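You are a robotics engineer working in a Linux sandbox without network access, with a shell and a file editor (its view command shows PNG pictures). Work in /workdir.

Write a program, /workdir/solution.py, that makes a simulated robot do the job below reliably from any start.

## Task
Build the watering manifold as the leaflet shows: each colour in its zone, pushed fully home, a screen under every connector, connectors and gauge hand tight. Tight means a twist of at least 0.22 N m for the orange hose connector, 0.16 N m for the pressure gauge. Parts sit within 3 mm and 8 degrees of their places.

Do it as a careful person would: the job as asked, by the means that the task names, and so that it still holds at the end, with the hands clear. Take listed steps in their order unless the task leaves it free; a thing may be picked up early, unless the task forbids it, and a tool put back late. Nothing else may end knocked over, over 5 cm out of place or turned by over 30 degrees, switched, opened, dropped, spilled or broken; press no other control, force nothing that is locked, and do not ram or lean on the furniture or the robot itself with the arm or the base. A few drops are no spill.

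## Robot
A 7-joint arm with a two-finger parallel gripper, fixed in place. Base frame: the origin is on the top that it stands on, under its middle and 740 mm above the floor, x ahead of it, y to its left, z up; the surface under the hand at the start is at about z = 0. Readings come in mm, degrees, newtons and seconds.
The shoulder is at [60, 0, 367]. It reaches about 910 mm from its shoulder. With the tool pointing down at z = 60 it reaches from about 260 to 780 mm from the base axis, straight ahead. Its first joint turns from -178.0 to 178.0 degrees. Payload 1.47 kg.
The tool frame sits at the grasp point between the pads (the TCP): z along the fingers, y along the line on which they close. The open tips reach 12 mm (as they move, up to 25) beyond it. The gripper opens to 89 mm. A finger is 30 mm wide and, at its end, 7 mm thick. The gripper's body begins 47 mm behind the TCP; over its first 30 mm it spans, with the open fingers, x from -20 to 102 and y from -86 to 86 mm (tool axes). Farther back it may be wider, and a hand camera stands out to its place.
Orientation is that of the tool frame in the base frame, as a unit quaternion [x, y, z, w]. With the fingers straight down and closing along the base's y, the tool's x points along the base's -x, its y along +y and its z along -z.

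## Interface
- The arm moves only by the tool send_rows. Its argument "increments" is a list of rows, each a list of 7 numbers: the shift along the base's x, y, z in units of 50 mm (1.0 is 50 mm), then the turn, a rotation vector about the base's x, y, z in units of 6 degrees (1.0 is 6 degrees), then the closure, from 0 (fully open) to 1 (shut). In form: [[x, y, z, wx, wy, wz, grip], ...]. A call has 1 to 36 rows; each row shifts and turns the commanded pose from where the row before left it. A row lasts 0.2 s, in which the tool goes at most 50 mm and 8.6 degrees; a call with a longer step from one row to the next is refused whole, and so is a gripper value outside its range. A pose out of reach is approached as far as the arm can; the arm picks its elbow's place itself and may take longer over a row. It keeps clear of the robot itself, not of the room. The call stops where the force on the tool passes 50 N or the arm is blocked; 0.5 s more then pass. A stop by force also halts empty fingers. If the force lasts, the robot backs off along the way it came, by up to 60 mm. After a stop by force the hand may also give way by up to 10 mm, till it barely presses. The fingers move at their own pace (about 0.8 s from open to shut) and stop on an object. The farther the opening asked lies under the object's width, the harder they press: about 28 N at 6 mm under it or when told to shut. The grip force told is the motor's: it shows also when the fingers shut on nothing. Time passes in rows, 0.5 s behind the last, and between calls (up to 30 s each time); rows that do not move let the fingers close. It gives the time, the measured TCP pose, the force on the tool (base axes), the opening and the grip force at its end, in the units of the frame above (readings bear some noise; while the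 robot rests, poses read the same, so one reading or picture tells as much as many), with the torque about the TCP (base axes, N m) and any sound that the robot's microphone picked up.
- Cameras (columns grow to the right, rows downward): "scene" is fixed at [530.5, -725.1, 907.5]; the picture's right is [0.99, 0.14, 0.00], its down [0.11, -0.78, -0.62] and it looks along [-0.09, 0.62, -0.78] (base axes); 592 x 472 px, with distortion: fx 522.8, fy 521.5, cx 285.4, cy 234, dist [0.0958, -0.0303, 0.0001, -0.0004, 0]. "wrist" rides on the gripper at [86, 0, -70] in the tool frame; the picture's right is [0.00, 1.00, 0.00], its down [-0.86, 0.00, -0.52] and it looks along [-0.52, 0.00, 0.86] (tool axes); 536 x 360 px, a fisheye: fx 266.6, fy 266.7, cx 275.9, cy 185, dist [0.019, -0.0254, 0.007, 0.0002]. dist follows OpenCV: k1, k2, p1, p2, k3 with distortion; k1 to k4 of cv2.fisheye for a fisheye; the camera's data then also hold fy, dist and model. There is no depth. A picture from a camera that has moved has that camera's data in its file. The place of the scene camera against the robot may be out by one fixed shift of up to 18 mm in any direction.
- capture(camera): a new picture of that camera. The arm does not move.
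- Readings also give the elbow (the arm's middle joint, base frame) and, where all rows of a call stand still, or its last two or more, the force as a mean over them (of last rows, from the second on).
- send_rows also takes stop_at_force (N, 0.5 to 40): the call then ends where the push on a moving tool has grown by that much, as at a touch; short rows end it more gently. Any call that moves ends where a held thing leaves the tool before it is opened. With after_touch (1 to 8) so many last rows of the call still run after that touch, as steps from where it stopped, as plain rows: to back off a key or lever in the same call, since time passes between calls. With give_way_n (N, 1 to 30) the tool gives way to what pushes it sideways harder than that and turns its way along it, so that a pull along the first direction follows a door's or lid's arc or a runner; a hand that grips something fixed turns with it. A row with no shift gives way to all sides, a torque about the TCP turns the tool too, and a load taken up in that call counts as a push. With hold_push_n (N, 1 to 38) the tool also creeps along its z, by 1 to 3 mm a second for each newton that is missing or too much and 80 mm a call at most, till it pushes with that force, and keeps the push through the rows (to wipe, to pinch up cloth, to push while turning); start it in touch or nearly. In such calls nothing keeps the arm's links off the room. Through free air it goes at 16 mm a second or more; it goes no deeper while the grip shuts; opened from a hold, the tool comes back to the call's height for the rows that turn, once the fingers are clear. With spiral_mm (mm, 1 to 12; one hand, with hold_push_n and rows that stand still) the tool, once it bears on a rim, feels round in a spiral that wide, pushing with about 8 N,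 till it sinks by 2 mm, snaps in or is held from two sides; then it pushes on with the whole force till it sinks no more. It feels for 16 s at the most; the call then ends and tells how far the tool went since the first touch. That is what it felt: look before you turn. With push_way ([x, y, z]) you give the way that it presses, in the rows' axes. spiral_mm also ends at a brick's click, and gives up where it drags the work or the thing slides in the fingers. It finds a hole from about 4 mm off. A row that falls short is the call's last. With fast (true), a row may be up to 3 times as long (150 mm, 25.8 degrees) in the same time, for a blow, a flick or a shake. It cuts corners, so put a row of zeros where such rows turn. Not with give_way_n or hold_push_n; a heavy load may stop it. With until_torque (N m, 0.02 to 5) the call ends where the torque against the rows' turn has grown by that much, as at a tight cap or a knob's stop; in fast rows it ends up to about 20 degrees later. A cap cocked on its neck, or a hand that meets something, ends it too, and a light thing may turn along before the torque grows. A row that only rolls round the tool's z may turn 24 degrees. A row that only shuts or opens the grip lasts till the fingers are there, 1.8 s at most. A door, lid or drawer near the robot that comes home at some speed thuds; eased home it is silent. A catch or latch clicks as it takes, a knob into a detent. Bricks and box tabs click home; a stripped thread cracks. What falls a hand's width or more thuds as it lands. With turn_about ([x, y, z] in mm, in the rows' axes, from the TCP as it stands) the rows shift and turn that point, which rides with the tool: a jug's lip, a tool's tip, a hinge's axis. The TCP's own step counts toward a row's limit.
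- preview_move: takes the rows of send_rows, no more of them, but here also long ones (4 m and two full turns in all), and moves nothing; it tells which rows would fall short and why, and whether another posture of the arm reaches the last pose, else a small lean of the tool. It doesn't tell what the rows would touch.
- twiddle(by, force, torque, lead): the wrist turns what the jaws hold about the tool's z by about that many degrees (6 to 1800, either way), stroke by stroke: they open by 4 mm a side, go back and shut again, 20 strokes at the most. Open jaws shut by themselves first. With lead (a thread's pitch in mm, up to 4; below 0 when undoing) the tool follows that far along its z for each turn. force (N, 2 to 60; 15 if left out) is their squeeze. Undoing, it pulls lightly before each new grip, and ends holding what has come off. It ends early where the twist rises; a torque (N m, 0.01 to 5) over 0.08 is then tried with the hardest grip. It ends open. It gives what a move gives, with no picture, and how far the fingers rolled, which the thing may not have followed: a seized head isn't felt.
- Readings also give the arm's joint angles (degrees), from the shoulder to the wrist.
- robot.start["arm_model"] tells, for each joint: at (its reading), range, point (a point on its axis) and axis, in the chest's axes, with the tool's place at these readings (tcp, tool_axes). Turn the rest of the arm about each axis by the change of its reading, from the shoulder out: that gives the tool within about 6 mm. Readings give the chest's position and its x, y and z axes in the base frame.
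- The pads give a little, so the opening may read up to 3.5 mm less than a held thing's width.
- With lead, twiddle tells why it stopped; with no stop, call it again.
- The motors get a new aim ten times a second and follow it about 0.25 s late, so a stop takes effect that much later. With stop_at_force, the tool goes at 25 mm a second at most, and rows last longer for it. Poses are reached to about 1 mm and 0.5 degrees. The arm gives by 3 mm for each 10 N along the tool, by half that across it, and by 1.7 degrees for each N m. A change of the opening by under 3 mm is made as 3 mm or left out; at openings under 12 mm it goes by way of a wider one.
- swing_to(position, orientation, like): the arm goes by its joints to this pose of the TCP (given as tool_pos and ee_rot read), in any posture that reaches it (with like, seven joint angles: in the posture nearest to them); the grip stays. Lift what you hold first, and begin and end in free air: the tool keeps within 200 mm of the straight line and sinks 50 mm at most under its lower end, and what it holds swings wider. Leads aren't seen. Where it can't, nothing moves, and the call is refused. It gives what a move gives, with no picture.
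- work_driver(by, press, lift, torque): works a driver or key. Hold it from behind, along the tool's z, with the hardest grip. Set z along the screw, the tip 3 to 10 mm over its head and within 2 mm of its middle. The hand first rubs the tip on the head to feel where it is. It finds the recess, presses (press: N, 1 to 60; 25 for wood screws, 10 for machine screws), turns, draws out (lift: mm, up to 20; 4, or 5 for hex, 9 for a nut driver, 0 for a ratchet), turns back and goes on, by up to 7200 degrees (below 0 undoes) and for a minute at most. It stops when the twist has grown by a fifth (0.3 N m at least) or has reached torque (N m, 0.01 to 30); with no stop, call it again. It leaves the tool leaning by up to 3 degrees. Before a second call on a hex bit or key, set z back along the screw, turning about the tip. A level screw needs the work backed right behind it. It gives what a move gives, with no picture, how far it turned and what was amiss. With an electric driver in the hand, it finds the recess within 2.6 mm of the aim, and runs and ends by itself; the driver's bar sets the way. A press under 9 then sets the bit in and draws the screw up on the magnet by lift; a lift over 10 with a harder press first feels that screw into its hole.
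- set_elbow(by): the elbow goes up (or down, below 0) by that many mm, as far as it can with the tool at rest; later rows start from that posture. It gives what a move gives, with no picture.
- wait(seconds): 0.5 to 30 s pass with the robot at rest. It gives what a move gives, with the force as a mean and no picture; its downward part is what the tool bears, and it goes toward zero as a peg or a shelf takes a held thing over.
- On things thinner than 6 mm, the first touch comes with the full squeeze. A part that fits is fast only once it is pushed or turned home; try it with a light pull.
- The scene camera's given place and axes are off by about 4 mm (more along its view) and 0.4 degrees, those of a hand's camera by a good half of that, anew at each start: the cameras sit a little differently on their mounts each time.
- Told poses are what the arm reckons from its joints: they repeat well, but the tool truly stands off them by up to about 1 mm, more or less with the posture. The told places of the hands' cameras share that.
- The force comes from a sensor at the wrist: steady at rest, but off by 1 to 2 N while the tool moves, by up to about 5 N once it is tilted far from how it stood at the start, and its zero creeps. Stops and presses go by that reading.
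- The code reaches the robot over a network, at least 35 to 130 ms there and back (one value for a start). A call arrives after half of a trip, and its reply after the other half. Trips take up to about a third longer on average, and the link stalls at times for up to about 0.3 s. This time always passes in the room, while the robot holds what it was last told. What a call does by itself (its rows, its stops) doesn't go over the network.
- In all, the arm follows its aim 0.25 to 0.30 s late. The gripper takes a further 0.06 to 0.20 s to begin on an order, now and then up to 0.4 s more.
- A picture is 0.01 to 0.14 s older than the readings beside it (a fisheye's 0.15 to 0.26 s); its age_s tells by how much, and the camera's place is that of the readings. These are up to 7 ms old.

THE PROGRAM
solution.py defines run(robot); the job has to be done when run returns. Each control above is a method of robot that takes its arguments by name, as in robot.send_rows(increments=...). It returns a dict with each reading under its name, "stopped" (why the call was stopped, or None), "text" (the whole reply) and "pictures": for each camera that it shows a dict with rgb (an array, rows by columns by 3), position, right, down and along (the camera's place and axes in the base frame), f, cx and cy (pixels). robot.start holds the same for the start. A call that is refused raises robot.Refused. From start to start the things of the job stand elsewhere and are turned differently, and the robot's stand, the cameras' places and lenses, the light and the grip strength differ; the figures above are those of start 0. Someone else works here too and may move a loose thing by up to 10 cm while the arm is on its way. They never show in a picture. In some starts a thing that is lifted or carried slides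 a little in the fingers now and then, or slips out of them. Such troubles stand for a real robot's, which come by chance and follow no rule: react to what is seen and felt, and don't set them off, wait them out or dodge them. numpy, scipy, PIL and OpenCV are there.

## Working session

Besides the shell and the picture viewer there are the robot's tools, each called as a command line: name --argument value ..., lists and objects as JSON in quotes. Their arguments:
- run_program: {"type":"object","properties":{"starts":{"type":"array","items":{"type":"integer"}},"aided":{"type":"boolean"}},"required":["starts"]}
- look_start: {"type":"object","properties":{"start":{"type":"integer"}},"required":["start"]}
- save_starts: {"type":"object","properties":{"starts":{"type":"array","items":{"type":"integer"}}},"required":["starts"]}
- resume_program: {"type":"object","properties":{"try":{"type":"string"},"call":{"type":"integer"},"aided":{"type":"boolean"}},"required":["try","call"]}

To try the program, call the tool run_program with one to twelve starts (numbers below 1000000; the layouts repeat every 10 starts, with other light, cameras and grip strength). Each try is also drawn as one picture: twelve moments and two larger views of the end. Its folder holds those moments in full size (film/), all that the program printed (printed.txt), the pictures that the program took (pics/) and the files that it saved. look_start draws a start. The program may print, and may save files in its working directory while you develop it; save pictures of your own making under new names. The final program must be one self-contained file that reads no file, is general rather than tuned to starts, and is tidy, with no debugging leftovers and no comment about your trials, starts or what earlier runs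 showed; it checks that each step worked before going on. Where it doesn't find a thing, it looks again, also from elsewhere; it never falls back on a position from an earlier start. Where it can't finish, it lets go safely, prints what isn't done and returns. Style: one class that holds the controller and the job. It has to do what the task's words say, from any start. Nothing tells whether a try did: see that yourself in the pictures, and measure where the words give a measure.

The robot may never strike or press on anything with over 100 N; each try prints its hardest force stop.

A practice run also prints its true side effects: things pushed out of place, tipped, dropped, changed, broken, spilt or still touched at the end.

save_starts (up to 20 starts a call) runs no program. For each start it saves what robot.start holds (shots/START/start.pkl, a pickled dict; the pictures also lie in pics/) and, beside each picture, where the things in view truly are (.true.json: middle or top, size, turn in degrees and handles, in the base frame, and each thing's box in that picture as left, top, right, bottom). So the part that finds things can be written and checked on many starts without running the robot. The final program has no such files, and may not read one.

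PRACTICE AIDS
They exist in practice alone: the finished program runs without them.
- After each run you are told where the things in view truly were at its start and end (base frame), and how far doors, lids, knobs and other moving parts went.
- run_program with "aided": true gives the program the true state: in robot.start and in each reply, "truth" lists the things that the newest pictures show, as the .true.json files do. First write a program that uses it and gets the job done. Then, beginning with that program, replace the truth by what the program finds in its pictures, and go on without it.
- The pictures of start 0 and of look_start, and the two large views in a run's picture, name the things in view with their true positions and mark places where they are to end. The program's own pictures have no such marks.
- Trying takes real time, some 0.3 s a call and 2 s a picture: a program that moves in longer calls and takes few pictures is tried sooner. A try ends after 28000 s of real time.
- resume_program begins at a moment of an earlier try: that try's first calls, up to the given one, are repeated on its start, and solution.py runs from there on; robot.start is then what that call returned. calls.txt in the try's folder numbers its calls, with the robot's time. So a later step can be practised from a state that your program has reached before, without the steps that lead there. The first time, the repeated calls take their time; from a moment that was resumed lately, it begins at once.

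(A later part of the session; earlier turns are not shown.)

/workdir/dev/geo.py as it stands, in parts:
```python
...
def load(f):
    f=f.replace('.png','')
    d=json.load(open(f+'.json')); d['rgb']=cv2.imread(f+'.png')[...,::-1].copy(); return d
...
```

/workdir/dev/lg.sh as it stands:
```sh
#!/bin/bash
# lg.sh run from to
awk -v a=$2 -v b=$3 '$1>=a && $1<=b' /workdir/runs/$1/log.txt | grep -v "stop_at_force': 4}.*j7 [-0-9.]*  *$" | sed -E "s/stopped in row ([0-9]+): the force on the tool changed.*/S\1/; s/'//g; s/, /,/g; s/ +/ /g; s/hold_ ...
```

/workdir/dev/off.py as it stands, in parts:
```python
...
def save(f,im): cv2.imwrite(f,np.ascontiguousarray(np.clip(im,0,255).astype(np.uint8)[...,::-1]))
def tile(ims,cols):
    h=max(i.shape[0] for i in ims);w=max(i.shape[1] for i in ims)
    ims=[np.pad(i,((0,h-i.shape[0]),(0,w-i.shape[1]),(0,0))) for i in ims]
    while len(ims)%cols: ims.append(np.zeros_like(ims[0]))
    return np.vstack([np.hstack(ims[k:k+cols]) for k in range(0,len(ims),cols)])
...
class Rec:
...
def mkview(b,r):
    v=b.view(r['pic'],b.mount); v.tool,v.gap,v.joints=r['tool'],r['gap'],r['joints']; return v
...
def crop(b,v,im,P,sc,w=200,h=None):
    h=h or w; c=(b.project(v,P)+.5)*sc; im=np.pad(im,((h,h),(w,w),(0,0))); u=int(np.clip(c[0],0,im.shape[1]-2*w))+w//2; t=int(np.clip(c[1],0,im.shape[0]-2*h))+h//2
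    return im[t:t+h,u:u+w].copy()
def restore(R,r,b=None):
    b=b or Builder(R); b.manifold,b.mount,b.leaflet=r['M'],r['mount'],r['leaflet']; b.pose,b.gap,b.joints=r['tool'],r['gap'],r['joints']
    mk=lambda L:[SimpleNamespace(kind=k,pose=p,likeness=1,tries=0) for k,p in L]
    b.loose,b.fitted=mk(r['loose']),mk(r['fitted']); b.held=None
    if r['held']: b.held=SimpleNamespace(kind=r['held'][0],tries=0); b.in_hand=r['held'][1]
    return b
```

```bash
cd /workdir && dev/lg.sh 033_start5 700 915 | grep -v "examine\|plan_grasp\|carry\|let_go\|feel $\|bring" | awk '!/\{hp: 14\}/ || NR%3==0' | head -75
```

```text
 700 1131.8 measure_handle red valve
 706 1137.0 -> -0.36
 706 1137.0 press connector 25
 712 1143.9 {sf: 3} [628.1,61.8,214.7] F [-0.6,-0.2,0.8] T [0.03,-0.08,0.01] gap 0.0 j7 -111.2 S12
 712 1146.9 -> -0.4
 713 1146.9 {hp: 25,give_way_n: 1} [627.4,62.2,214.5] F [-1.5,-0.3,23.8] T [0.02,-0.03,0.01] gap 0.0 j7 -111.0 
 718 1154.1 {sf: 3} [628.4,61.7,214.6] F [-0.9,0.1,1.0] T [0.0,-0.1,0.01] gap 0.0 j7 -111.7 S8
 718 1156.3 -> -0.5
 719 1157.3 -> -0.5
 719 1157.3 fit connector 1
 727 1167.2 -> connector M[-207.4 -100.7 20.1] tilt 0 err [-0.5 -0. 0.4] truetilt 0 yaw -27.0
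 727 1167.2 -> lean 0 b0 s3 w34+16 room 5.6 q [ 24. 61. -17. 66. 18. 55. 100.]
 727 1167.2 grasp connector 
 738 1182.3 -> gap 34.4
 743 1190.1 see_held [0. 0. 0. 0. 0. 0.] connector M[-40.1 0.1 234. ] tilt 0 err [0.2 0.2 0.3] truetilt 0 yaw 162.0
 745 1191.4 {sf: 3} [550.2,63.8,199.8] F [-0.2,0.2,0.7] T [-0.01,-0.09,0.01] gap 34.4 j7 -85.1 S13
 746 1194.6 {hp: 9,spiral_mm: 4} [549.5,62.1,199.0] F [-1.8,0.2,12.3] T [-0.08,-0.09,0.01] gap 34.4 j7 -84.0 
 750 1215.4 {hp: 5,ut: 0.15} [548.6,62.2,197.2] F [0.3,2.3,5.0] T [0.12,-0.17,0.04] gap 34.4 j7 150.9 
 750 1222.6 holds_fast 0.3
 756 1229.8 -> 1.0
 758 1233.0 screw_home connector
 765 1243.9 {sf: 5} [548.0,62.5,191.9] F [-0.4,0.0,0.4] T [0.0,-0.07,0.01] gap 47.6 j7 -110.4 
 769 1250.5 {hp: 5,ut: 0.12} [549.9,62.8,191.2] F [1.3,0.4,4.6] T [-0.11,-0.28,0.03] gap 34.4 j7 130.6 
 770 1258.7 {hp: 5} [549.9,62.8,191.1] F [1.5,0.3,4.8] T [-0.13,-0.26,0.04] gap 34.4 j7 140.6 
 773 1265.1 {sf: 5} [546.2,62.5,189.2] F [-0.3,0.1,0.5] T [0.0,-0.06,0.0] gap 46.4 j7 -109.8 
 777 1269.1 {hp: 5,ut: 0.12} [549.4,63.0,190.2] F [0.3,-0.3,5.7] T [0.0,-0.18,0.04] gap 34.4 j7 131.5 
 778 1278.5 {hp: 5} [549.2,63.1,190.1] F [0.7,0.2,4.2] T [0.1,-0.19,0.04] gap 34.4 j7 141.3 
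 781 1284.7 {sf: 5} [547.2,62.1,190.4] F [-0.5,-0.2,0.4] T [0.03,-0.1,0.01] gap 46.4 j7 -109.2 
 785 1288.7 {hp: 5,ut: 0.12} [549.1,63.3,191.9] F [0.6,-0.1,5.4] T [0.01,-0.22,0.03] gap 34.4 j7 132.1 
 786 1296.1 {hp: 5} [549.3,63.3,191.8] F [0.5,-0.4,6.0] T [0.06,-0.21,0.03] gap 34.4 j7 141.6 
 789 1303.0 {sf: 5} [546.6,63.0,189.3] F [-0.4,-0.2,0.4] T [0.03,-0.08,0.0] gap 46.4 j7 -108.7 
 793 1307.0 {hp: 5,ut: 0.12} [549.1,63.4,192.5] F [0.2,0.1,1.3] T [0.06,-0.06,-0.02] gap 34.4 j7 -51.8 stopped in row 12: the torque grew by the amount asked; the command
 794 1310.2 {hp: 5} [549.7,63.7,192.4] F [-1.3,-0.7,4.9] T [0.02,0.02,0.19] gap 34.4 j7 -42.4 
 796 1313.6 {sf: 5} [547.9,62.7,190.6] F [-0.4,-0.2,0.5] T [0.03,-0.08,0.01] gap 46.4 j7 -42.0 
 799 1317.6 tighten 0.29000000000000004
 800 1317.6 {hp: 14} [549.8,62.4,192.2] F [-5.8,-1.9,14.8] T [-0.01,0.06,0.2] gap 34.4 j7 -39.5 
 803 1320.8 {hp: 14} [550.7,62.4,192.2] F [-5.7,1.3,14.5] T [0.14,0.05,0.19] gap 34.4 j7 -32.2 
 806 1324.0 {hp: 14} [551.1,61.6,192.1] F [-10.0,3.8,15.1] T [0.11,0.07,0.13] gap 34.4 j7 -28.9 
 809 1326.8 {hp: 14} [551.5,61.1,192.1] F [-10.4,6.0,13.8] T [0.23,0.21,0.21] gap 34.4 j7 -21.8 
 812 1330.0 {hp: 14} [552.3,60.7,191.8] F [-13.6,9.7,15.2] T [0.31,0.24,0.11] gap 34.4 j7 -18.1 
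 815 1334.4 -> 0.3
 817 1339.3 align blue valve
 817 1339.3 measure_handle blue valve
 823 1345.2 -> -133.12
 829 1352.0 {sf: 5} [550.1,63.2,161.9] F [-0.4,-0.2,0.6] T [0.02,-0.06,0.01] gap 46.4 j7 73.6 
 833 1366.6 measure_handle blue valve
 839 1371.8 -> -1.52
 839 1371.8 press connector 25
 845 1378.6 {sf: 3} [549.0,62.3,228.7] F [-0.4,-0.1,0.9] T [0.02,-0.05,0.02] gap 0.0 j7 -109.8 S14
 845 1382.0 -> -0.5
 846 1382.0 {hp: 25,give_way_n: 1} [548.6,61.2,228.5] F [-2.2,-1.2,25.9] T [0.06,0.03,0.02] gap 0.0 j7 -110.0 
 851 1389.0 {sf: 3} [547.7,63.2,228.5] F [-0.6,-0.2,1.1] T [0.01,-0.05,0.02] gap 0.0 j7 -110.4 S10
 851 1391.6 -> -0.7
 852 1392.6 -> -0.7
 852 1392.6 fit connector 2
 859 1399.8 -> connector M[-176.3 -214.3 20.1] tilt 0 err [-0.5 0.6 0.4] truetilt 0 yaw 130.0
 859 1399.8 -> lean 0 b0 s3 w34+16 room 5.6 q [ 18. 62. 10. 63. -11. 56. -135.]
 859 1399.8 grasp connector 
 870 1415.4 -> gap 34.4
 874 1420.0 see_held [0. 0. 0. 0. 0. 0.] connector M[ 39.9 0.1 248. ] tilt 0 err [0.1 0.3 0.3] truetilt 0 yaw 121.0
 876 1421.3 {sf: 3} [470.9,63.3,218.7] F [-0.5,-0.1,0.7] T [0.02,-0.05,0.01] gap 34.4 j7 -145.9 S8
 877 1423.5 {hp: 9,spiral_mm: 4} [472.5,64.0,212.2] F [-0.3,-0.3,1.4] T [0.02,-0.08,0.01] gap 34.4 j7 -145.4 stopped in row 3: it sank and bears again,or is held from two
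 878 1427.8 {hp: 5,ut: 0.15} [472.4,63.8,210.4] F [-0.6,-0.5,3.9] T [0.03,-0.06,0.03] gap 34.4 j7 113.8 
 878 1435.4 holds_fast 0.6
 887 1446.2 -> 0.0
 887 1446.2 !! Setback: the thread of the connector has not caught
 888 1451.4 set_down
 893 1459.3 see_held [0. 0. 0. 0. 0. 0.] connector M[ 133.3 -242.2 75.7] tilt 1 err [-0.2 0.7 -6. ] truetilt 2 yaw -108.0
 894 1459.3 {} [376.3,307.5,73.6] F [-0.2,-1.4,4.6] T [0.0,-0.01,0.02] gap 34.0 j7 127.6 stopped in row 1: the force on the tool passed its limit at 98 N (the 
 894 1460.2 !! Setback: stopped in row 1: the force on the tool passed its limit at 98 N (the readings are from after the stop); the commanded pose is now the measured on
 894 1460.2 set_down
 897 1462.3 see_held [0. 0. 0. 0. 0. 0.] connector M[ 138.1 -242.3 67.7] tilt 0 err [ 0.1 1.7 -15. ] truetilt 2 yaw -108.0
 898 1462.3 {} [383.9,321.1,73.5] F [-2.1,0.9,4.5] T [0.08,0.07,0.01] gap 34.0 j7 124.0 stopped in row 1: the force on the tool passed its limit at 64 N (the 
 898 1463.4 !! Setback: stopped in row 1: the force on the tool passed its limit at 64 N (the readings are from after the stop); the commanded pose is now the measured on
 898 1463.4 set_down
```

View /workdir/runs/033_start5/film.png

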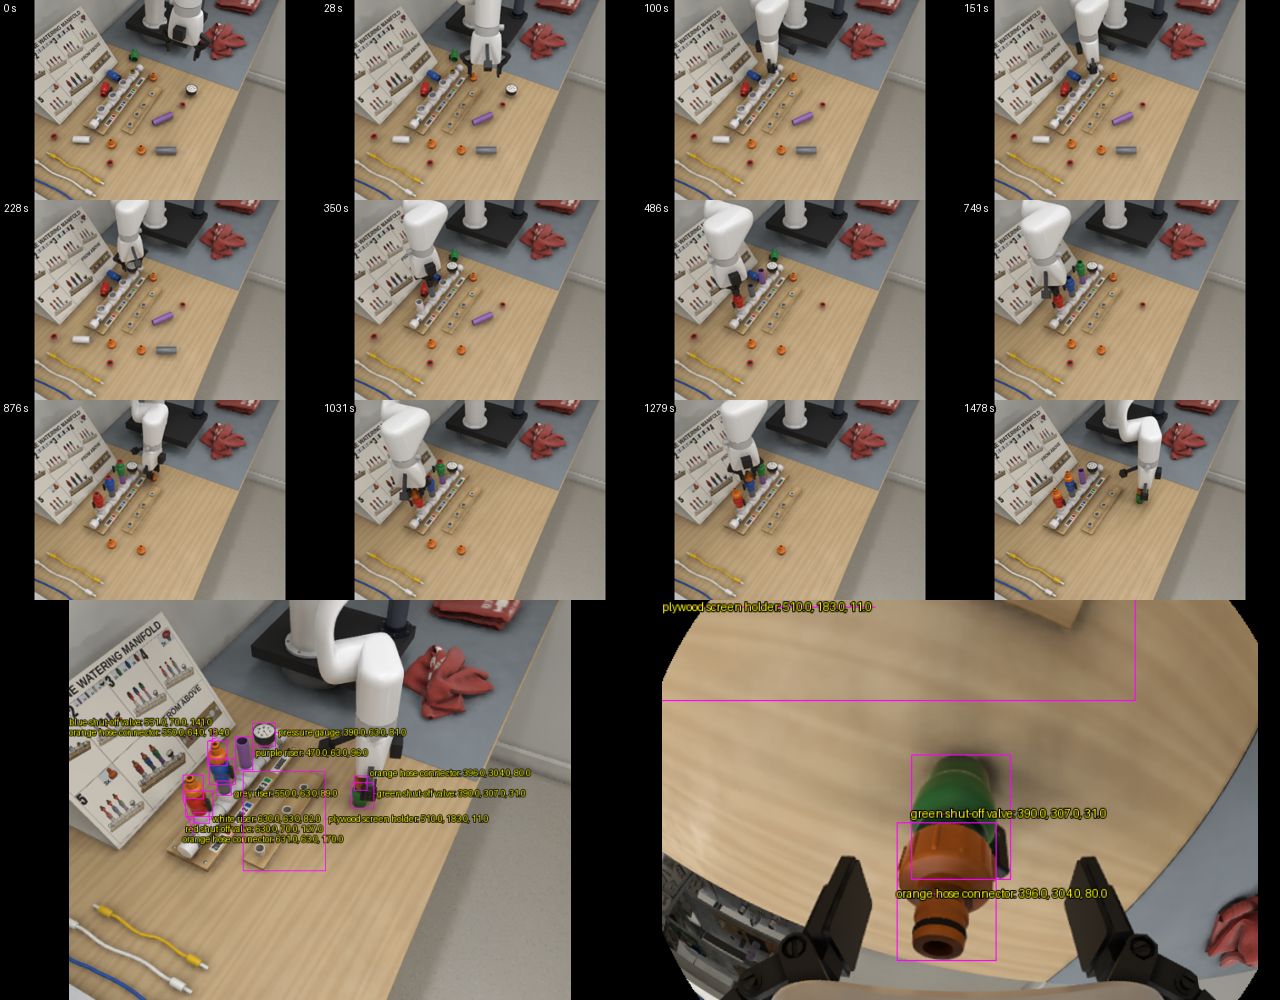

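```bash
cd /workdir && for s in 2 5 8; do echo == $s; dev/lg.sh 033_start$s 0 2000 200 | grep -E "see_held.*(valve|riser)|hp: 38|spiral|sf: 3.*gap [23][0-9]|press .*(valve|riser)|!!|^ [0-9]+ [0-9.]+ -> [-0-9.]+$" | awk '/screen/{exit} {print}' | uniq -f2 | sed -E 's/see_held \[[^]]*\]//; s/T \[[^]]*\]//; s/stopped in row 3: it sank.*/sank/' | awk '$1>130 && $1<520' | cut -c1-130 | grep -v "press " | head -52; done
```

```text
== 2
 150 257.6  white riser M[-119.9 0.3 130.7] tilt 0 err [-0.5 0. -0.3] truetilt 178 yaw 97.0
 154 260.3 {sf: 3} [574.2,82.7,113.2] F [1.2,-2.7,-1.3]  gap 26.4 j7 137.3 S10
 155 262.8 {hp: 9,spiral_mm: 4} [574.4,84.8,96.2] F [3.0,-5.1,4.2]  gap 26.4 j7 136.6 
 167 300.5 -> -0.12
 168 300.5 {hp: 38,give_way_n: 1} [579.8,63.9,136.8] F [-1.2,-0.5,37.3]  gap 0.0 j7 123.7 
 176 312.8 -> -0.12
 198 343.4  grey riser M[-39.8 -0.1 138.2] tilt 0
 202 346.1 {sf: 3} [501.2,82.3,111.4] F [-0.7,-0.8,-0.2]  gap 26.4 j7 146.9 S10
 203 348.7 {hp: 9,spiral_mm: 4} [500.3,81.6,97.4] F [-0.3,-0.4,0.5]  gap 26.4 j7 148.2 sank
 212 370.4 -> -0.12
 213 370.4 {hp: 38,give_way_n: 1} [499.0,63.7,150.9] F [-2.2,0.2,38.3]  gap 0.0 j7 129.0 
 220 381.4 -> 0.18
 245 416.9  purple riser M[ 39.4 -0. 145. ] tilt 0
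 247 418.0 {sf: 3} [426.7,82.8,119.4] F [-0.5,-0.4,1.1]  gap 26.4 j7 149.3 S25
 256 438.6 -> -0.22
 257 438.6 {hp: 38,give_way_n: 1} [419.1,63.1,164.7] F [-0.2,-0.2,36.1]  gap 0.0 j7 131.3 
 266 452.5 -> -0.12
 290 485.0  red valve M[-124.6 -4.8 177.9] tilt 0
 294 487.6 {sf: 3} [560.4,68.0,135.1] F [-2.2,-1.3,0.2]  gap 38.4 j7 6.7 
 304 513.0 -> 0.3
 305 513.0 {hp: 38,give_way_n: 1} [580.3,62.3,184.0] F [-3.4,-0.9,38.6]  gap 0.0 j7 7.4 
 314 526.4 -> 0.7
 341 566.0  blue valve M[-47.1 2. 191.8] tilt 0 err [-0.3 2.3 -0.3] truetilt 1 yaw 77.0
 345 568.7 {sf: 3} [493.5,83.7,144.1] F [-1.8,-0.7,0.0]  gap 38.4 j7 -22.7 S24
 352 586.7 -> 0.0
 353 586.7 {hp: 38,give_way_n: 1} [499.6,63.2,198.0] F [-3.8,0.2,37.4]  gap 0.0 j7 -22.8 
 362 600.6 -> 0.0
 386 633.6  green valve M[ 35. 4.8 205.7] tilt 0 err [-0.4 -0.5 -0.3] truetilt 0 yaw 44.0
 388 634.7 {sf: 3} [424.5,81.9,157.9] F [-0.4,-0.9,0.5]  gap 38.4 j7 148.0 S24
 395 653.0 -> 0.2
 396 653.0 {hp: 38,give_way_n: 1} [420.7,63.3,212.0] F [-3.7,0.4,36.7]  gap 0.0 j7 132.9 
 405 666.1 -> 0.7
 438 715.5 -> 0.1
 444 725.0 -> 0.3
== 5
 155 273.0  white riser M[-119.7 -0. 130.8] tilt 0 err [-0.2 0.3 0.2] truetilt 0 yaw 97.0
 158 274.9 {sf: 3} [627.7,83.2,112.7] F [-0.5,0.0,-0.2]  gap 26.8 j7 140.6 S9
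 159 277.2 {hp: 9,spiral_mm: 4} [626.7,83.7,97.2] F [0.3,-0.3,1.4]  gap 26.8 j7 141.7 sank
 166 292.8 -> 0.89
 167 292.8 {hp: 38,give_way_n: 1} [630.1,63.0,137.2] F [-2.7,0.6,38.5]  gap 0.0 j7 127.6 snap 
 172 301.1 -> -0.11
 195 330.4  grey riser M[-40.4 -0.3 137.9] tilt 0 err [-0.5 0.6 0.2] truetilt 0 yaw 83.0
 197 331.5 {sf: 3} [549.7,84.0,98.7] F [-0.2,0.1,0.8]  gap 26.4 j7 135.3 S25
 206 352.6 -> 1.29
 207 352.6 {hp: 38,give_way_n: 1} [550.3,63.8,151.1] F [-0.4,0.3,36.3]  gap 0.0 j7 126.4 snap 
 212 361.3 -> -0.31
 233 390.8  purple riser M[ 39.4 0.2 145.3] tilt 0 err [-0.4 0.2 -0.4] truetilt 179 yaw 76.0
 235 391.9 {sf: 3} [477.3,82.4,101.2] F [-0.2,-0.3,0.8]  gap 26.4 j7 145.5 S26
 244 412.3 -> -0.21
 245 412.3 {hp: 38,give_way_n: 1} [469.5,63.7,164.9] F [-1.0,0.7,38.0]  gap 0.0 j7 127.9 
 253 425.0 -> -0.21
 278 460.6  red valve M[-127.1 -0.2 177.9] tilt 0 err [ 0.2 -0.5 -0.8] truetilt 2 yaw 92.0
 282 463.4 {sf: 3} [620.1,82.7,144.8] F [1.5,-0.8,-0.9]  gap 38.8 j7 145.3 S11
 283 466.2 {hp: 9,spiral_mm: 4} [620.2,83.3,135.8] F [-0.2,-0.4,1.0]  gap 38.8 j7 146.3 sank
 292 482.8 -> 5.5
 293 482.8 {hp: 38,give_way_n: 1} [630.2,63.0,184.4] F [-2.3,0.7,37.1]  gap 0.0 j7 126.7 snap 
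 298 491.3 -> 0.3
 325 529.2  blue valve M[-46.7 1.2 191.7] tilt 0 err [0.7 0.1 0.1] truetilt 0 yaw 75.0
 329 532.1 {sf: 3} [544.3,83.0,151.3] F [-0.3,-0.1,-0.6]  gap 38.4 j7 -27.8 S14
 330 535.4 {hp: 9,spiral_mm: 4} [544.7,83.4,142.8] F [-1.0,-0.4,0.4]  gap 38.4 j7 -28.3 sank
 339 558.8 -> 4.4
 340 558.8 {hp: 38,give_way_n: 1} [549.9,62.4,198.0] F [-1.0,0.0,37.1]  gap 0.0 j7 -22.8 snap 
 345 567.2 -> 0.6
 368 606.9 !! Setback: no clear way for the arm
 375 617.6  green valve M[ 137.7 -246.4 60.9] tilt 90 err [ 0.5 -0.2 0.2] truetilt 90 yaw 90.0
 398 652.4  green valve M[ 35. 4.6 205.8] tilt 0 err [ 0. -0.2 -0.9] truetilt 2 yaw 43.0
 402 655.1 {sf: 3} [475.8,83.5,157.3] F [-0.2,0.1,1.5]  gap 38.4 j7 146.8 
 411 675.6 -> 0.4
 412 675.6 {hp: 38,give_way_n: 1} [472.1,64.1,212.3] F [-3.2,0.8,37.3]  gap 0.0 j7 130.4 
 421 689.3 -> 0.7
 457 739.1 -> 0.3
 463 748.6 -> 0.6
== 8
 148 267.6  white riser M[-120.2 0.5 130.9] tilt 0 err [ 0.2 0.3 -0.1] truetilt 0 yaw 46.0
 151 269.8 {sf: 3} [450.6,-26.0,113.9] F [-0.5,0.3,1.1]  gap 26.9 j7 146.1 S9
 152 272.2 {hp: 9,spiral_mm: 4} [450.1,-25.8,98.1] F [0.0,0.2,1.6]  gap 26.9 j7 147.4 sank
 161 294.6 -> 1.24
 162 294.6 {hp: 38,give_way_n: 1} [436.5,-40.9,138.9] F [0.0,0.9,37.6]  gap 0.0 j7 127.2 snap 
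 167 304.9 -> 0.24
 187 334.7 !! Setback: the grey riser slipped out of the fingers
 215 370.7  grey riser M[-40.4 0.2 137.8] tilt 0 err [ 0.5 0.2 -0.2] truetilt 1 yaw -68.0
 219 373.8 {sf: 3} [374.6,-77.3,113.7] F [0.3,0.6,1.7]  gap 26.5 j7 8.9 S25
 229 396.8 -> 1.34
 230 396.8 {hp: 38,give_way_n: 1} [379.9,-97.7,153.2] F [-0.3,-0.6,38.6]  gap 0.0 j7 27.2 snap 
 235 406.9 -> 0.24
 259 442.1  purple riser M[ 39.9 -0.1 145.5] tilt 0 err [ 0.5 -0.3 0.5] truetilt 180 yaw -109.0
 261 443.3 {sf: 3} [317.0,-171.4,134.5] F [0.4,0.0,0.5]  gap 26.9 j7 -146.6 S26
 270 465.6 -> 0.14
 271 465.6 {hp: 38,give_way_n: 1} [323.5,-153.6,167.0] F [0.3,0.0,35.2]  gap 0.0 j7 -137.7 
 280 480.4 -> 0.64
 300 512.0 !! Setback: the fingers did not shut on the red valve as they should
 337 573.4  red valve M[-121.6 7.3 178.2] tilt 0 err [ 0. -0.5 0.2] truetilt 1 yaw 58.0
 340 575.5 {sf: 3} [440.0,-18.5,143.8] F [0.5,0.2,-0.3]  gap 39.4 j7 147.6 S8
 341 577.8 {hp: 9,spiral_mm: 4} [440.3,-17.5,131.1] F [0.5,-0.4,2.0]  gap 38.6 j7 148.1 sank
 350 597.1 -> 5.8
 351 597.1 {hp: 38,give_way_n: 1} [438.8,-41.7,186.6] F [-0.3,0.4,1.7]  gap 0.0 j7 130.5 snap stopped in row 7: the force on the t
 356 606.8 -> 0.6
 378 640.0 !! Setback: the fingers did not shut on the blue valve as they should
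 399 670.8 !! Setback: the blue valve cannot be brought to its place as it is held
 403 676.6  blue valve M[-277.9 -186.5 60.9] tilt 90 err [-0.1 -0.9 -1.1] truetilt 91 yaw 169.0
 429 719.0  blue valve M[-45.3 4.6 192.4] tilt 0 err [ 0. -0.4 -0.6] truetilt 1 yaw 90.0
 432 721.1 {sf: 3} [370.3,-79.4,159.6] F [0.4,-0.2,0.9]  gap 38.6 j7 22.8 S13
 433 724.4 {hp: 9,spiral_mm: 4} [369.4,-79.2,151.7] F [0.7,0.1,0.7]  gap 38.6 j7 25.4 sank
 441 745.4 -> 5.9
 442 745.4 {hp: 38,give_way_n: 1} [383.3,-97.6,200.7] F [-0.3,-0.1,0.7]  gap 0.0 j7 28.5 snap stopped in row 6: the force on the t
 447 754.9 -> 0.3
 473 795.1  green valve M[ 41.7 -7. 206.6] tilt 0 err [0.3 0.4 1.6] truetilt 0 yaw -125.0
 475 796.4 {sf: 3} [317.8,-176.0,155.8] F [0.5,0.5,-0.3]  gap 38.6 j7 -142.4 S24
 484 818.3 -> -0.5
 485 818.3 {hp: 38,give_way_n: 1} [325.0,-153.3,214.4] F [-2.9,0.2,39.1]  gap 0.0 j7 -134.2 
 494 833.1 -> -0.2
```

```bash
cd /workdir/dev && export OMP_NUM_THREADS=1 OPENBLAS_NUM_THREADS=1 && cat > t22.py <<'E'
from off import *
ims=[]
for s in (2,5,8):
    R=Rec(f'/workdir/runs/033_start{s}/rec.pkl'); b=None
    for kind in ('white riser','grey riser','purple riser'):
        best=[]
        for r in R.rec:
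            if r['M'] is None or r['leaflet'] is None: continue
            T=[t for t in r['truth'] or [] if t['name']==kind and abs(t['tilt']-90)<5]
            if T and not r['held']: best.append((np.linalg.norm(T[0]['centre']-np.array(r['pic']['position'])),r['call'],r,T[0]))
        best.sort(key=lambda x:x[:2])
        for d,c,r,t in best[:2]:
            b=restore(R,r,b); v=mkview(b,r); im=cv2.resize(v.rgb,None,fx=1.6,fy=1.6,interpolation=cv2.INTER_CUBIC)
            print(s,kind,c,round(d),{k:t[k] for k in t if k not in('box','name','size')})
            ims.append(crop(b,v,im*1.25,np.array(t['centre'],float),1.6,250))
save('../v/a.png',tile(ims,6))
E
python3 t22.py | cut -c1-200
```

```text
2 white riser 134 180 {'centre': [711.0, 258.0, 11.0], 'yaw': -162.0, 'tilt': 90, 'foot_top_z': [-2.0, 25.0]}
2 white riser 141 181 {'centre': [711.0, 258.0, 11.0], 'yaw': -162.0, 'tilt': 90, 'foot_top_z': [-2.0, 25.0]}
2 grey riser 131 237 {'centre': [587.0, 323.0, 11.0], 'yaw': -55.0, 'tilt': 90, 'foot_top_z': [-2.0, 25.0]}
2 grey riser 51 255 {'centre': [587.0, 323.0, 11.0], 'yaw': -55.0, 'tilt': 90, 'foot_top_z': [-2.0, 25.0]}
2 purple riser 141 245 {'centre': [618.0, -6.0, 11.0], 'yaw': 94.0, 'tilt': 90, 'foot_top_z': [-2.0, 25.0]}
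2 purple riser 134 293 {'centre': [618.0, -6.0, 11.0], 'yaw': 94.0, 'tilt': 90, 'foot_top_z': [-2.0, 25.0]}
5 white riser 145 180 {'centre': [755.0, 52.0, 11.0], 'yaw': -154.0, 'tilt': 90, 'foot_top_z': [-2.0, 25.0]}
5 white riser 138 180 {'centre': [755.0, 52.0, 11.0], 'yaw': -154.0, 'tilt': 90, 'foot_top_z': [-2.0, 25.0]}
5 grey riser 185 177 {'centre': [644.0, 361.0, 11.0], 'yaw': 28.0, 'tilt': 90, 'foot_top_z': [-2.0, 25.0]}
5 grey riser 180 181 {'centre': [644.0, 361.0, 11.0], 'yaw': 28.0, 'tilt': 90, 'foot_top_z': [-2.0, 25.0]}
5 purple riser 224 174 {'centre': [523.0, 284.0, 11.0], 'yaw': -124.0, 'tilt': 90, 'foot_top_z': [-4.0, 26.0]}
5 purple riser 220 180 {'centre': [523.0, 284.0, 11.0], 'yaw': -124.0, 'tilt': 90, 'foot_top_z': [-4.0, 26.0]}
8 white riser 46 166 {'centre': [545.0, 34.0, 13.0], 'yaw': 171.0, 'tilt': 90, 'foot_top_z': [0.0, 27.0]}
8 white riser 50 177 {'centre': [545.0, 34.0, 13.0], 'yaw': 171.0, 'tilt': 90, 'foot_top_z': [0.0, 27.0]}
8 grey riser 177 180 {'centre': [437.0, -143.0, 13.0], 'yaw': 113.0, 'tilt': 90, 'foot_top_z': [0.0, 27.0]}
8 grey riser 196 180 {'centre': [557.0, -42.0, 13.0], 'yaw': 97.0, 'tilt': 90, 'foot_top_z': [-1.0, 28.0]}
8 purple riser 133 147 {'centre': [491.0, 106.0, 13.0], 'yaw': -69.0, 'tilt': 90, 'foot_top_z': [0.0, 27.0]}
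8 purple riser 139 155 {'centre': [491.0, 106.0, 13.0], 'yaw': -69.0, 'tilt': 90, 'foot_top_z': [0.0, 27.0]}
```

View /workdir/v/a.png

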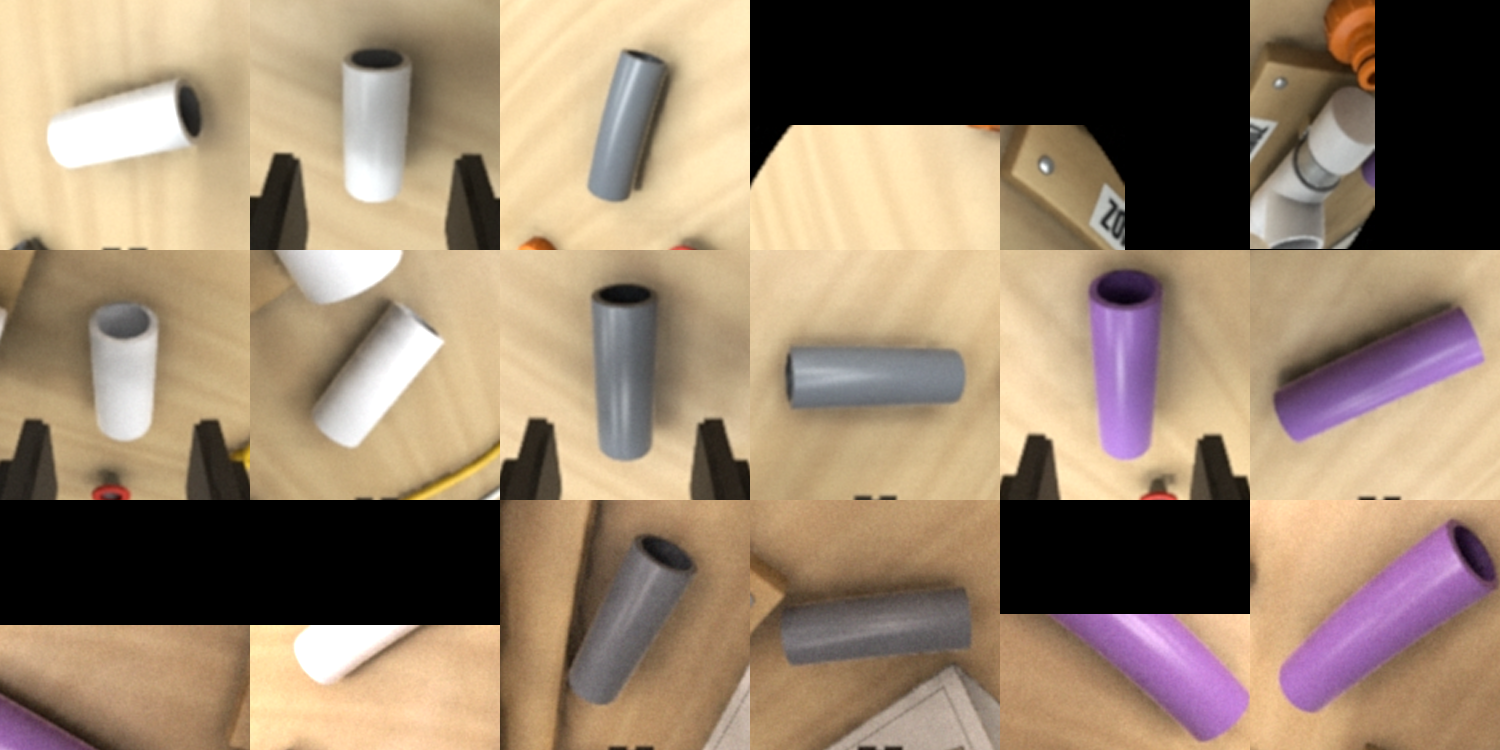

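```bash
cd /workdir/dev && export OMP_NUM_THREADS=1 OPENBLAS_NUM_THREADS=1 && cat > t23.py <<'E'
from off import *
ims=[]
for run in ('032_start6','033_start2','033_start5','033_start8'):
    R=Rec(f'/workdir/runs/{run}/rec.pkl'); b=None
    for r in R.rec:
        if r['held'] and 'riser' in r['held'][0]:
            b=restore(R,r,b); v=mkview(b,r); im=cv2.resize(v.rgb,None,fx=2,fy=2,interpolation=cv2.INTER_CUBIC)
            g=140/np.median(v.rgb[60:300,150:400])
            print(run,r['call'],r['held'][0],[t['tilt'] for t in r['truth'] if t['name']==r['held'][0]])
            ims.append((im*g)[130:640,400:700])
save('../v/a.png',tile(ims,6))
E
python3 t23.py | cut -c1-200
```

```text
032_start6 154 white riser [0]
032_start6 196 grey riser [1]
032_start6 241 purple riser [1]
033_start2 150 white riser [178]
033_start2 198 grey riser []
033_start2 245 purple riser []
033_start5 155 white riser [0]
033_start5 195 grey riser [0]
033_start5 233 purple riser [179]
033_start8 148 white riser [0]
033_start8 215 grey riser [1]
033_start8 259 purple riser [180]
```

View /workdir/v/a.png

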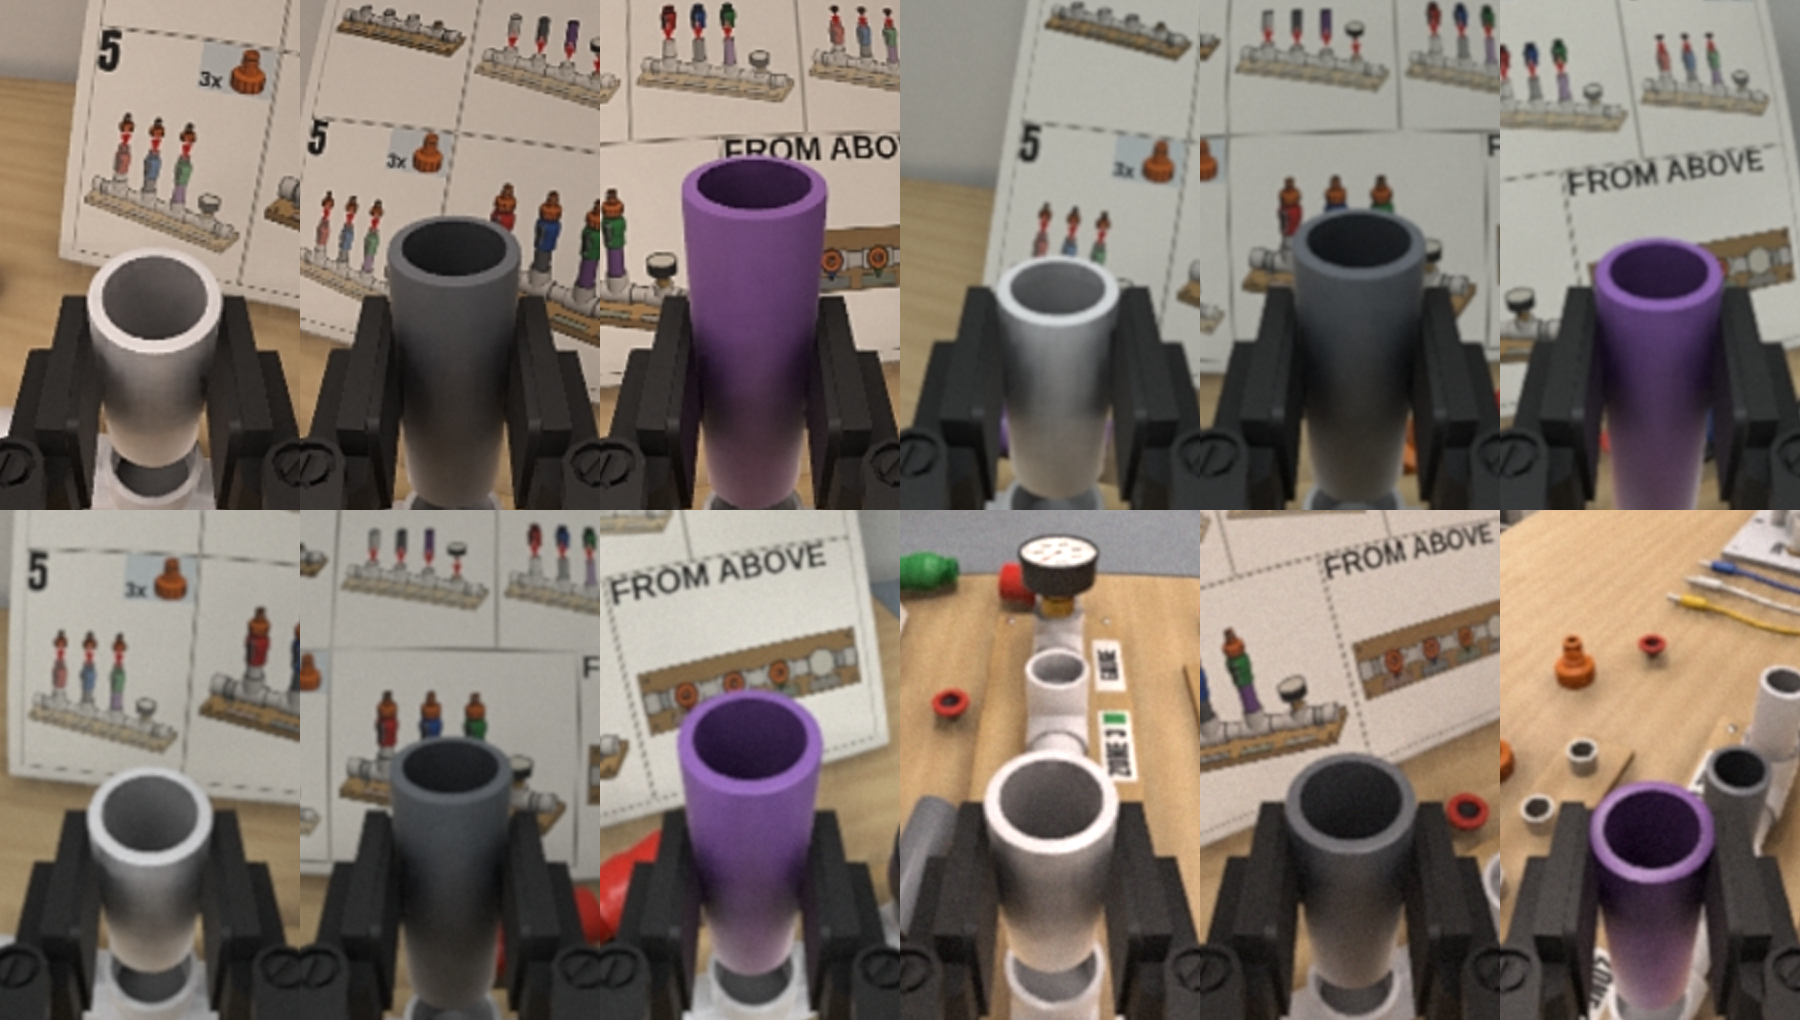

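```bash
cd /workdir && cat > dev/x_t.py <<'E'
import numpy as np
from scipy.spatial.transform import Rotation
def run(robot):
    last=[robot.start]
    def tr():
        r=robot.capture(camera='wrist'); p=np.array(last[0]['tool_pos'])
        T=[t for t in r['truth'] if np.linalg.norm(np.array(t['centre'][:2])-p[:2])<25]
        d={t['name'].split()[-1]:(t['yaw'],t['tilt']) for t in T}
        return 'rel %d'%((d['valve'][0]-d['connector'][0])%360)+' '+' '.join('%s %d/%d'%(k[0],*v) for k,v in d.items()) if 'valve' in d and 'connector' in d else str(d)
    def S(tag,rows,g=1,see=True,**k):
        r=robot.send_rows(increments=[[x/50,y/50,z/50,0,0,w/6,g] for x,y,z,w in rows],**k); last[0]=r
        print(tag,r['tool_pos'],'F',r['contact_force'],'Tz',r['torque'][2],'j7',r['joint angles'][6],r.get('heard') or '',(r['stopped'] or '')[11:32],tr() if see else '')
        return r
    def ydir(): return Rotation.from_quat(last[0]['ee_rot']).as_matrix()[:,1]
    #BODY
E
cat > dev/xt.sh <<'E'
#!/bin/bash
cd /workdir; cat dev/x_t.py - > solution.py; python3 -m py_compile solution.py
E
chmod +x dev/xt.sh; dev/xt.sh <<'E'
    S('rest',[(0,0,0,0)]*2)
    for k in range(3): S('back',[(0,0,0,5)]*2)
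    for k in range(12): S('fwd',[(0,0,0,-3)])
    S('slow',[(0,0,0,-1)]*10)
    S('rest',[(0,0,0,0)]*4)
    S('40/s',[(0,0,0,-8)]*3,until_torque=0.3)
    S('rest',[(0,0,0,0)]*4)
    S('120/s',[(0,0,0,-23)]*2,until_torque=0.3)
    S('rest',[(0,0,0,0)]*4)
E
grep -n "" runs/033_start5/calls.txt | sed -n 615,622p | cut -c1-160
```

```text
615:615 1017.8 s send_rows
616:616 1018.6 s send_rows
617:617 1019.4 s send_rows
618:618 1021.0 s send_rows
619:619 1022.2 s send_rows
620:620 1023.5 s send_rows
621:621 1024.3 s send_rows
622:622 1025.5 s send_rows
```

resume_program --try "033_start5" --call 619 --aided true

```text
start 5: the program ran to its end; ended at 1047 s after 44 calls; force stops 0; side effects: mf nipple2 is still touched; picture: runs/034_start5/film.png
truly, at the start (base frame, mm): filter screen middle [420.0, 328.0, 7.0], turned 71.0 degrees; filter screen middle [794.0, -49.0, 7.0], turned 132.0 degrees; filter screen middle [785.0, 204.0, 7.0], turned 14.0 degrees; white riser middle [755.0, 52.0, 11.0], turned -154.0 degrees; red shut-off valve middle [506.0, -10.0, 17.0], turned 115.0 degrees; orange hose connector middle [718.0, 164.0, 18.0], turned -27.0 degrees; grey riser middle [644.0, 361.0, 11.0], turned 28.0 degrees; blue shut-off valve middle [413.0, -24.0, 14.0], turned 168.0 degrees; orange hose connector middle [687.0, 277.0, 18.0], turned 130.0 degrees; purple riser middle [523.0, 284.0, 11.0], turned -124.0 degrees; green shut-off valve middle [251.0, -21.0, 14.0], turned -60.0 degrees; orange hose connector middle [336.0, 139.0, 18.0], turned -102.0 degrees; pressure gauge middle [339.0, 332.0, 20.0], turned 106.0 degrees; plywood screen holder middle [510.0, 183.0, 11.0], turned 180.0 degrees
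truly, at the end (base frame, mm): 
rest [629.6, 62.5, 177.4] F [-5.0, -1.0, 13.5] Tz 0.12 j7 -34.6   {}
back [629.7, 62.4, 177.4] F [-2.9, -1.0, 12.9] Tz -0.05 j7 -43.4   {}
back [629.7, 62.3, 177.5] F [-3.0, -1.2, 12.9] Tz -0.04 j7 -52.6   {}
back [629.8, 62.3, 177.5] F [-2.8, -1.1, 13.3] Tz -0.04 j7 -61.8   {}
fwd [629.8, 62.3, 177.5] F [-3.2, -1.4, 13.0] Tz 0.03 j7 -59.4   {}
fwd [629.7, 62.4, 177.4] F [-3.0, -1.1, 13.3] Tz 0.04 j7 -56.3   {}
fwd [629.6, 62.4, 177.4] F [-3.3, -1.1, 13.3] Tz 0.04 j7 -53.7   {}
fwd [629.6, 62.4, 177.4] F [-3.3, -1.3, 13.2] Tz 0.04 j7 -51.1   {}
fwd [629.6, 62.5, 177.4] F [-3.1, -1.2, 13.1] Tz 0.04 j7 -47.9   {}
fwd [629.5, 62.5, 177.3] F [-3.0, -1.1, 13.0] Tz 0.03 j7 -45.2   {}
fwd [629.5, 62.5, 177.3] F [-3.4, -1.3, 13.2] Tz 0.06 j7 -42.7   {}
fwd [629.5, 62.5, 177.3] F [-3.7, -1.3, 13.2] Tz 0.07 j7 -40.0   {}
fwd [629.4, 62.6, 177.3] F [-3.1, -1.0, 12.6] Tz 0.14 j7 -37.1   {}
fwd [629.7, 62.5, 177.3] F [-3.2, -1.2, 12.7] Tz 0.17 j7 -34.9   {}
fwd [629.3, 62.7, 177.2] F [-3.3, -1.5, 12.7] Tz 0.2 j7 -32.0   {}
fwd [629.7, 62.9, 177.3] F [-3.4, -0.9, 12.8] Tz 0.2 j7 -29.0   {}
slow [629.6, 63.1, 177.3] F [-3.1, -1.1, 12.4] Tz 0.21 j7 -20.0   {}
rest [629.7, 63.0, 177.3] F [-3.1, -1.1, 12.4] Tz 0.13 j7 -19.9   {}
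40/s [629.7, 63.0, 177.3] F [-4.4, -0.3, 13.0] Tz 0.23 j7 2.2   {}
rest [629.6, 63.0, 177.3] F [-4.2, -0.2, 12.8] Tz 0.13 j7 2.4   {}
120/s [629.4, 63.2, 177.1] F [-3.8, 0.1, 12.9] Tz 0.22 j7 44.1   {}
rest [629.6, 63.5, 177.1] F [-3.7, 0.3, 12.8] Tz 0.12 j7 44.5   {}
```

```bash
cd /workdir && sed -i "s/r=robot.capture(camera='wrist'); p=/r=robot.capture(camera='scene'); p=/" dev/x_t.py && dev/xt.sh <<'E'
    S('rest',[(0,0,0,0)]*2)
    S('open',[(0,0,0,0)]*3,g=0.45)
    S('up',[(0,0,30,0)]*2,g=0.45)
    print([(t['name'],t['yaw']) for t in robot.capture(camera='wrist')['truth']])
    S('up',[(0,0,30,0)]*2,g=0.45)
    print([(t['name'],t['yaw']) for t in robot.capture(camera='wrist')['truth']])
E
```

```text
(no output)
```

resume_program --try "033_start5" --call 619 --aided true

```text
start 5: the program ran to its end; ended at 1028 s after 10 calls; force stops 0; side effects: none; picture: runs/035_start5/film.png
truly, at the start (base frame, mm): filter screen middle [420.0, 328.0, 7.0], turned 71.0 degrees; filter screen middle [794.0, -49.0, 7.0], turned 132.0 degrees; filter screen middle [785.0, 204.0, 7.0], turned 14.0 degrees; white riser middle [755.0, 52.0, 11.0], turned -154.0 degrees; red shut-off valve middle [506.0, -10.0, 17.0], turned 115.0 degrees; orange hose connector middle [718.0, 164.0, 18.0], turned -27.0 degrees; grey riser middle [644.0, 361.0, 11.0], turned 28.0 degrees; blue shut-off valve middle [413.0, -24.0, 14.0], turned 168.0 degrees; orange hose connector middle [687.0, 277.0, 18.0], turned 130.0 degrees; purple riser middle [523.0, 284.0, 11.0], turned -124.0 degrees; green shut-off valve middle [251.0, -21.0, 14.0], turned -60.0 degrees; orange hose connector middle [336.0, 139.0, 18.0], turned -102.0 degrees; pressure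 gauge middle [339.0, 332.0, 20.0], turned 106.0 degrees; plywood screen holder middle [510.0, 183.0, 11.0], turned 180.0 degrees
truly, at the end (base frame, mm): 
rest [629.6, 62.5, 177.4] F [-5.0, -1.0, 13.5] Tz 0.12 j7 -34.6   {}
open [629.5, 62.5, 177.4] F [-0.7, 0.1, 0.5] Tz 0.0 j7 -34.6   {}
up [627.8, 62.9, 229.2] F [-0.7, 0.2, 0.6] Tz 0.0 j7 -35.2   {}
[]
up [627.4, 62.7, 289.0] F [-0.4, 0.4, 0.0] Tz 0.0 j7 -35.9   {}
[]
```

```bash
cd /workdir && ls runs/035_start5 runs/035_start5/pics | head -30; python3 - <<'E'
import pickle
for run in ('033_start2','033_start5'):
    d=pickle.load(open(f'/workdir/runs/{run}/rec.pkl','rb'))
    print(run,' '.join('%d:%d'%(r['call'],len(r['truth'] or [])) for r in d['rec']))
d=pickle.load(open(f'/workdir/runs/033_start5/rec.pkl','rb'))
for r in d['rec']:
    if 555<r['call']<845: print(r['call'],[(t['name'][:3],t['yaw'],t['tilt']) for t in r['truth'] if t['centre'][2]>110 and 'leaf' not in t['name']])
E
```

```text
runs/035_start5:
calls.txt
film
film.png
pics
printed.txt
solution.py

runs/035_start5/pics:
675_scene.json
675_scene.png
677_scene.json
677_scene.png
679_scene.json
679_scene.png
680_wrist.json
680_wrist.png
682_scene.json
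682_scene.png
683_wrist.json
683_wrist.png
033_start2 3:15 6:16 9:16 13:16 16:15 20:16 23:16 26:16 29:15 32:15 35:15 38:16 41:15 44:15 51:15 61:15 131:16 134:16 141:16 150:16 181:0 184:0 189:0 198:0 225:0 230:0 235:0 245:0 271:0 274:0 281:0 290:0 319:15 323:15 330:15 341:16 367:14 370:14 376:15 386:16 410:16 415:16 421:16 430:16 450:0 454:0 462:0 465:0 468:0 471:0 474:0 479:0 488:0 511:0 514:0 517:0 520:0 523:0 526:0 529:0 532:0 535:0
033_start5 3:14 6:16 9:16 13:16 16:15 20:16 23:16 26:16 29:15 32:15 35:15 38:16 41:15 44:15 48:15 57:15 134:16 138:16 145:16 155:16 177:16 180:16 185:16 195:16 217:16 220:16 224:16 233:16 258:16 262:16 269:16 278:16 303:16 308:15 316:16 325:16 351:15 356:15 363:15 375:15 382:15 385:14 389:14 398:16 426:16 430:16 436:16 445:16 468:16 471:16 478:16 487:16 508:14 511:14 515:14 524:15 541:16 544:16 551:15 560:16 659:16 662:16 675:16 678:16 689:16 692:16 703:16 706:16 723:16 727:16 733:16 743:16 820:16 823:16 836:16 839:16 856:16 859:16 865:16 874:15 893:15 897:15 901:15 905:15 909:15 913:15
560 [('fil', 45.0, 0), ('fil', 148.0, 0), ('fil', 3.0, 1), ('red', 92.0, 0), ('blu', 75.0, 1), ('gre', 43.0, 0), ('ora', 80.0, 0)]
659 [('fil', 45.0, 0), ('fil', 79.0, 1), ('fil', 3.0, 1), ('red', 28.0, 1), ('blu', 75.0, 1), ('gre', 43.0, 0), ('ora', 7.0, 1)]
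662 [('fil', 45.0, 0), ('fil', 79.0, 1), ('fil', 3.0, 1), ('red', 28.0, 1), ('blu', 75.0, 1), ('gre', 43.0, 0), ('ora', 7.0, 1)]
675 [('fil', 45.0, 0), ('fil', -132.0, 1), ('fil', 3.0, 1), ('red', 178.0, 1), ('blu', 75.0, 1), ('gre', 43.0, 0), ('ora', 156.0, 1)]
678 [('fil', 45.0, 0), ('fil', -132.0, 1), ('fil', 3.0, 1), ('red', 178.0, 1), ('blu', 75.0, 1), ('gre', 43.0, 0), ('ora', 156.0, 1)]
689 [('fil', 45.0, 0), ('fil', -127.0, 1), ('fil', 3.0, 1), ('red', -177.0, 1), ('blu', 75.0, 1), ('gre', 43.0, 0), ('ora', 161.0, 1)]
692 [('fil', 45.0, 0), ('fil', -127.0, 1), ('fil', 3.0, 1), ('red', -177.0, 1), ('blu', 75.0, 1), ('gre', 43.0, 0), ('ora', 161.0, 1)]
703 [('fil', 45.0, 0), ('fil', -132.0, 1), ('fil', 3.0, 1), ('red', 178.0, 1), ('blu', 75.0, 1), ('gre', 43.0, 0), ('ora', 156.0, 1)]
706 [('fil', 45.0, 0), ('fil', -132.0, 1), ('fil', 3.0, 1), ('red', 178.0, 1), ('blu', 75.0, 1), ('gre', 43.0, 0), ('ora', 156.0, 1)]
723 [('fil', 45.0, 0), ('fil', -132.0, 0), ('fil', 3.0, 1), ('red', 178.0, 0), ('blu', 75.0, 1), ('gre', 43.0, 0), ('ora', 156.0, 0)]
727 [('fil', 45.0, 0), ('fil', -132.0, 0), ('fil', 3.0, 1), ('red', 178.0, 0), ('blu', 75.0, 1), ('gre', 43.0, 0), ('ora', 156.0, 0)]
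733 [('fil', 45.0, 0), ('fil', -132.0, 0), ('fil', 3.0, 1), ('red', 178.0, 0), ('blu', 75.0, 1), ('gre', 43.0, 0), ('ora', 156.0, 0)]
743 [('fil', 45.0, 0), ('fil', -132.0, 0), ('fil', 3.0, 1), ('red', 178.0, 0), ('ora', 162.0, 0), ('blu', 75.0, 1), ('gre', 43.0, 0), ('ora', 156.0, 0)]
820 [('fil', 45.0, 0), ('fil', -132.0, 0), ('fil', -31.0, 1), ('red', 178.0, 0), ('ora', 123.0, 1), ('blu', 43.0, 1), ('gre', 43.0, 0), ('ora', 156.0, 0)]
823 [('fil', 45.0, 0), ('fil', -132.0, 0), ('fil', -31.0, 1), ('red', 178.0, 0), ('ora', 123.0, 1), ('blu', 43.0, 1), ('gre', 43.0, 0), ('ora', 156.0, 0)]
836 [('fil', 45.0, 0), ('fil', -132.0, 0), ('fil', 102.0, 1), ('red', 178.0, 0), ('ora', -104.0, 1), ('blu', 176.0, 1), ('gre', 43.0, 0), ('ora', 156.0, 0)]
839 [('fil', 45.0, 0), ('fil', -132.0, 0), ('fil', 102.0, 1), ('red', 178.0, 0), ('ora', -104.0, 1), ('blu', 176.0, 1), ('gre', 43.0, 0), ('ora', 156.0, 0)]
```

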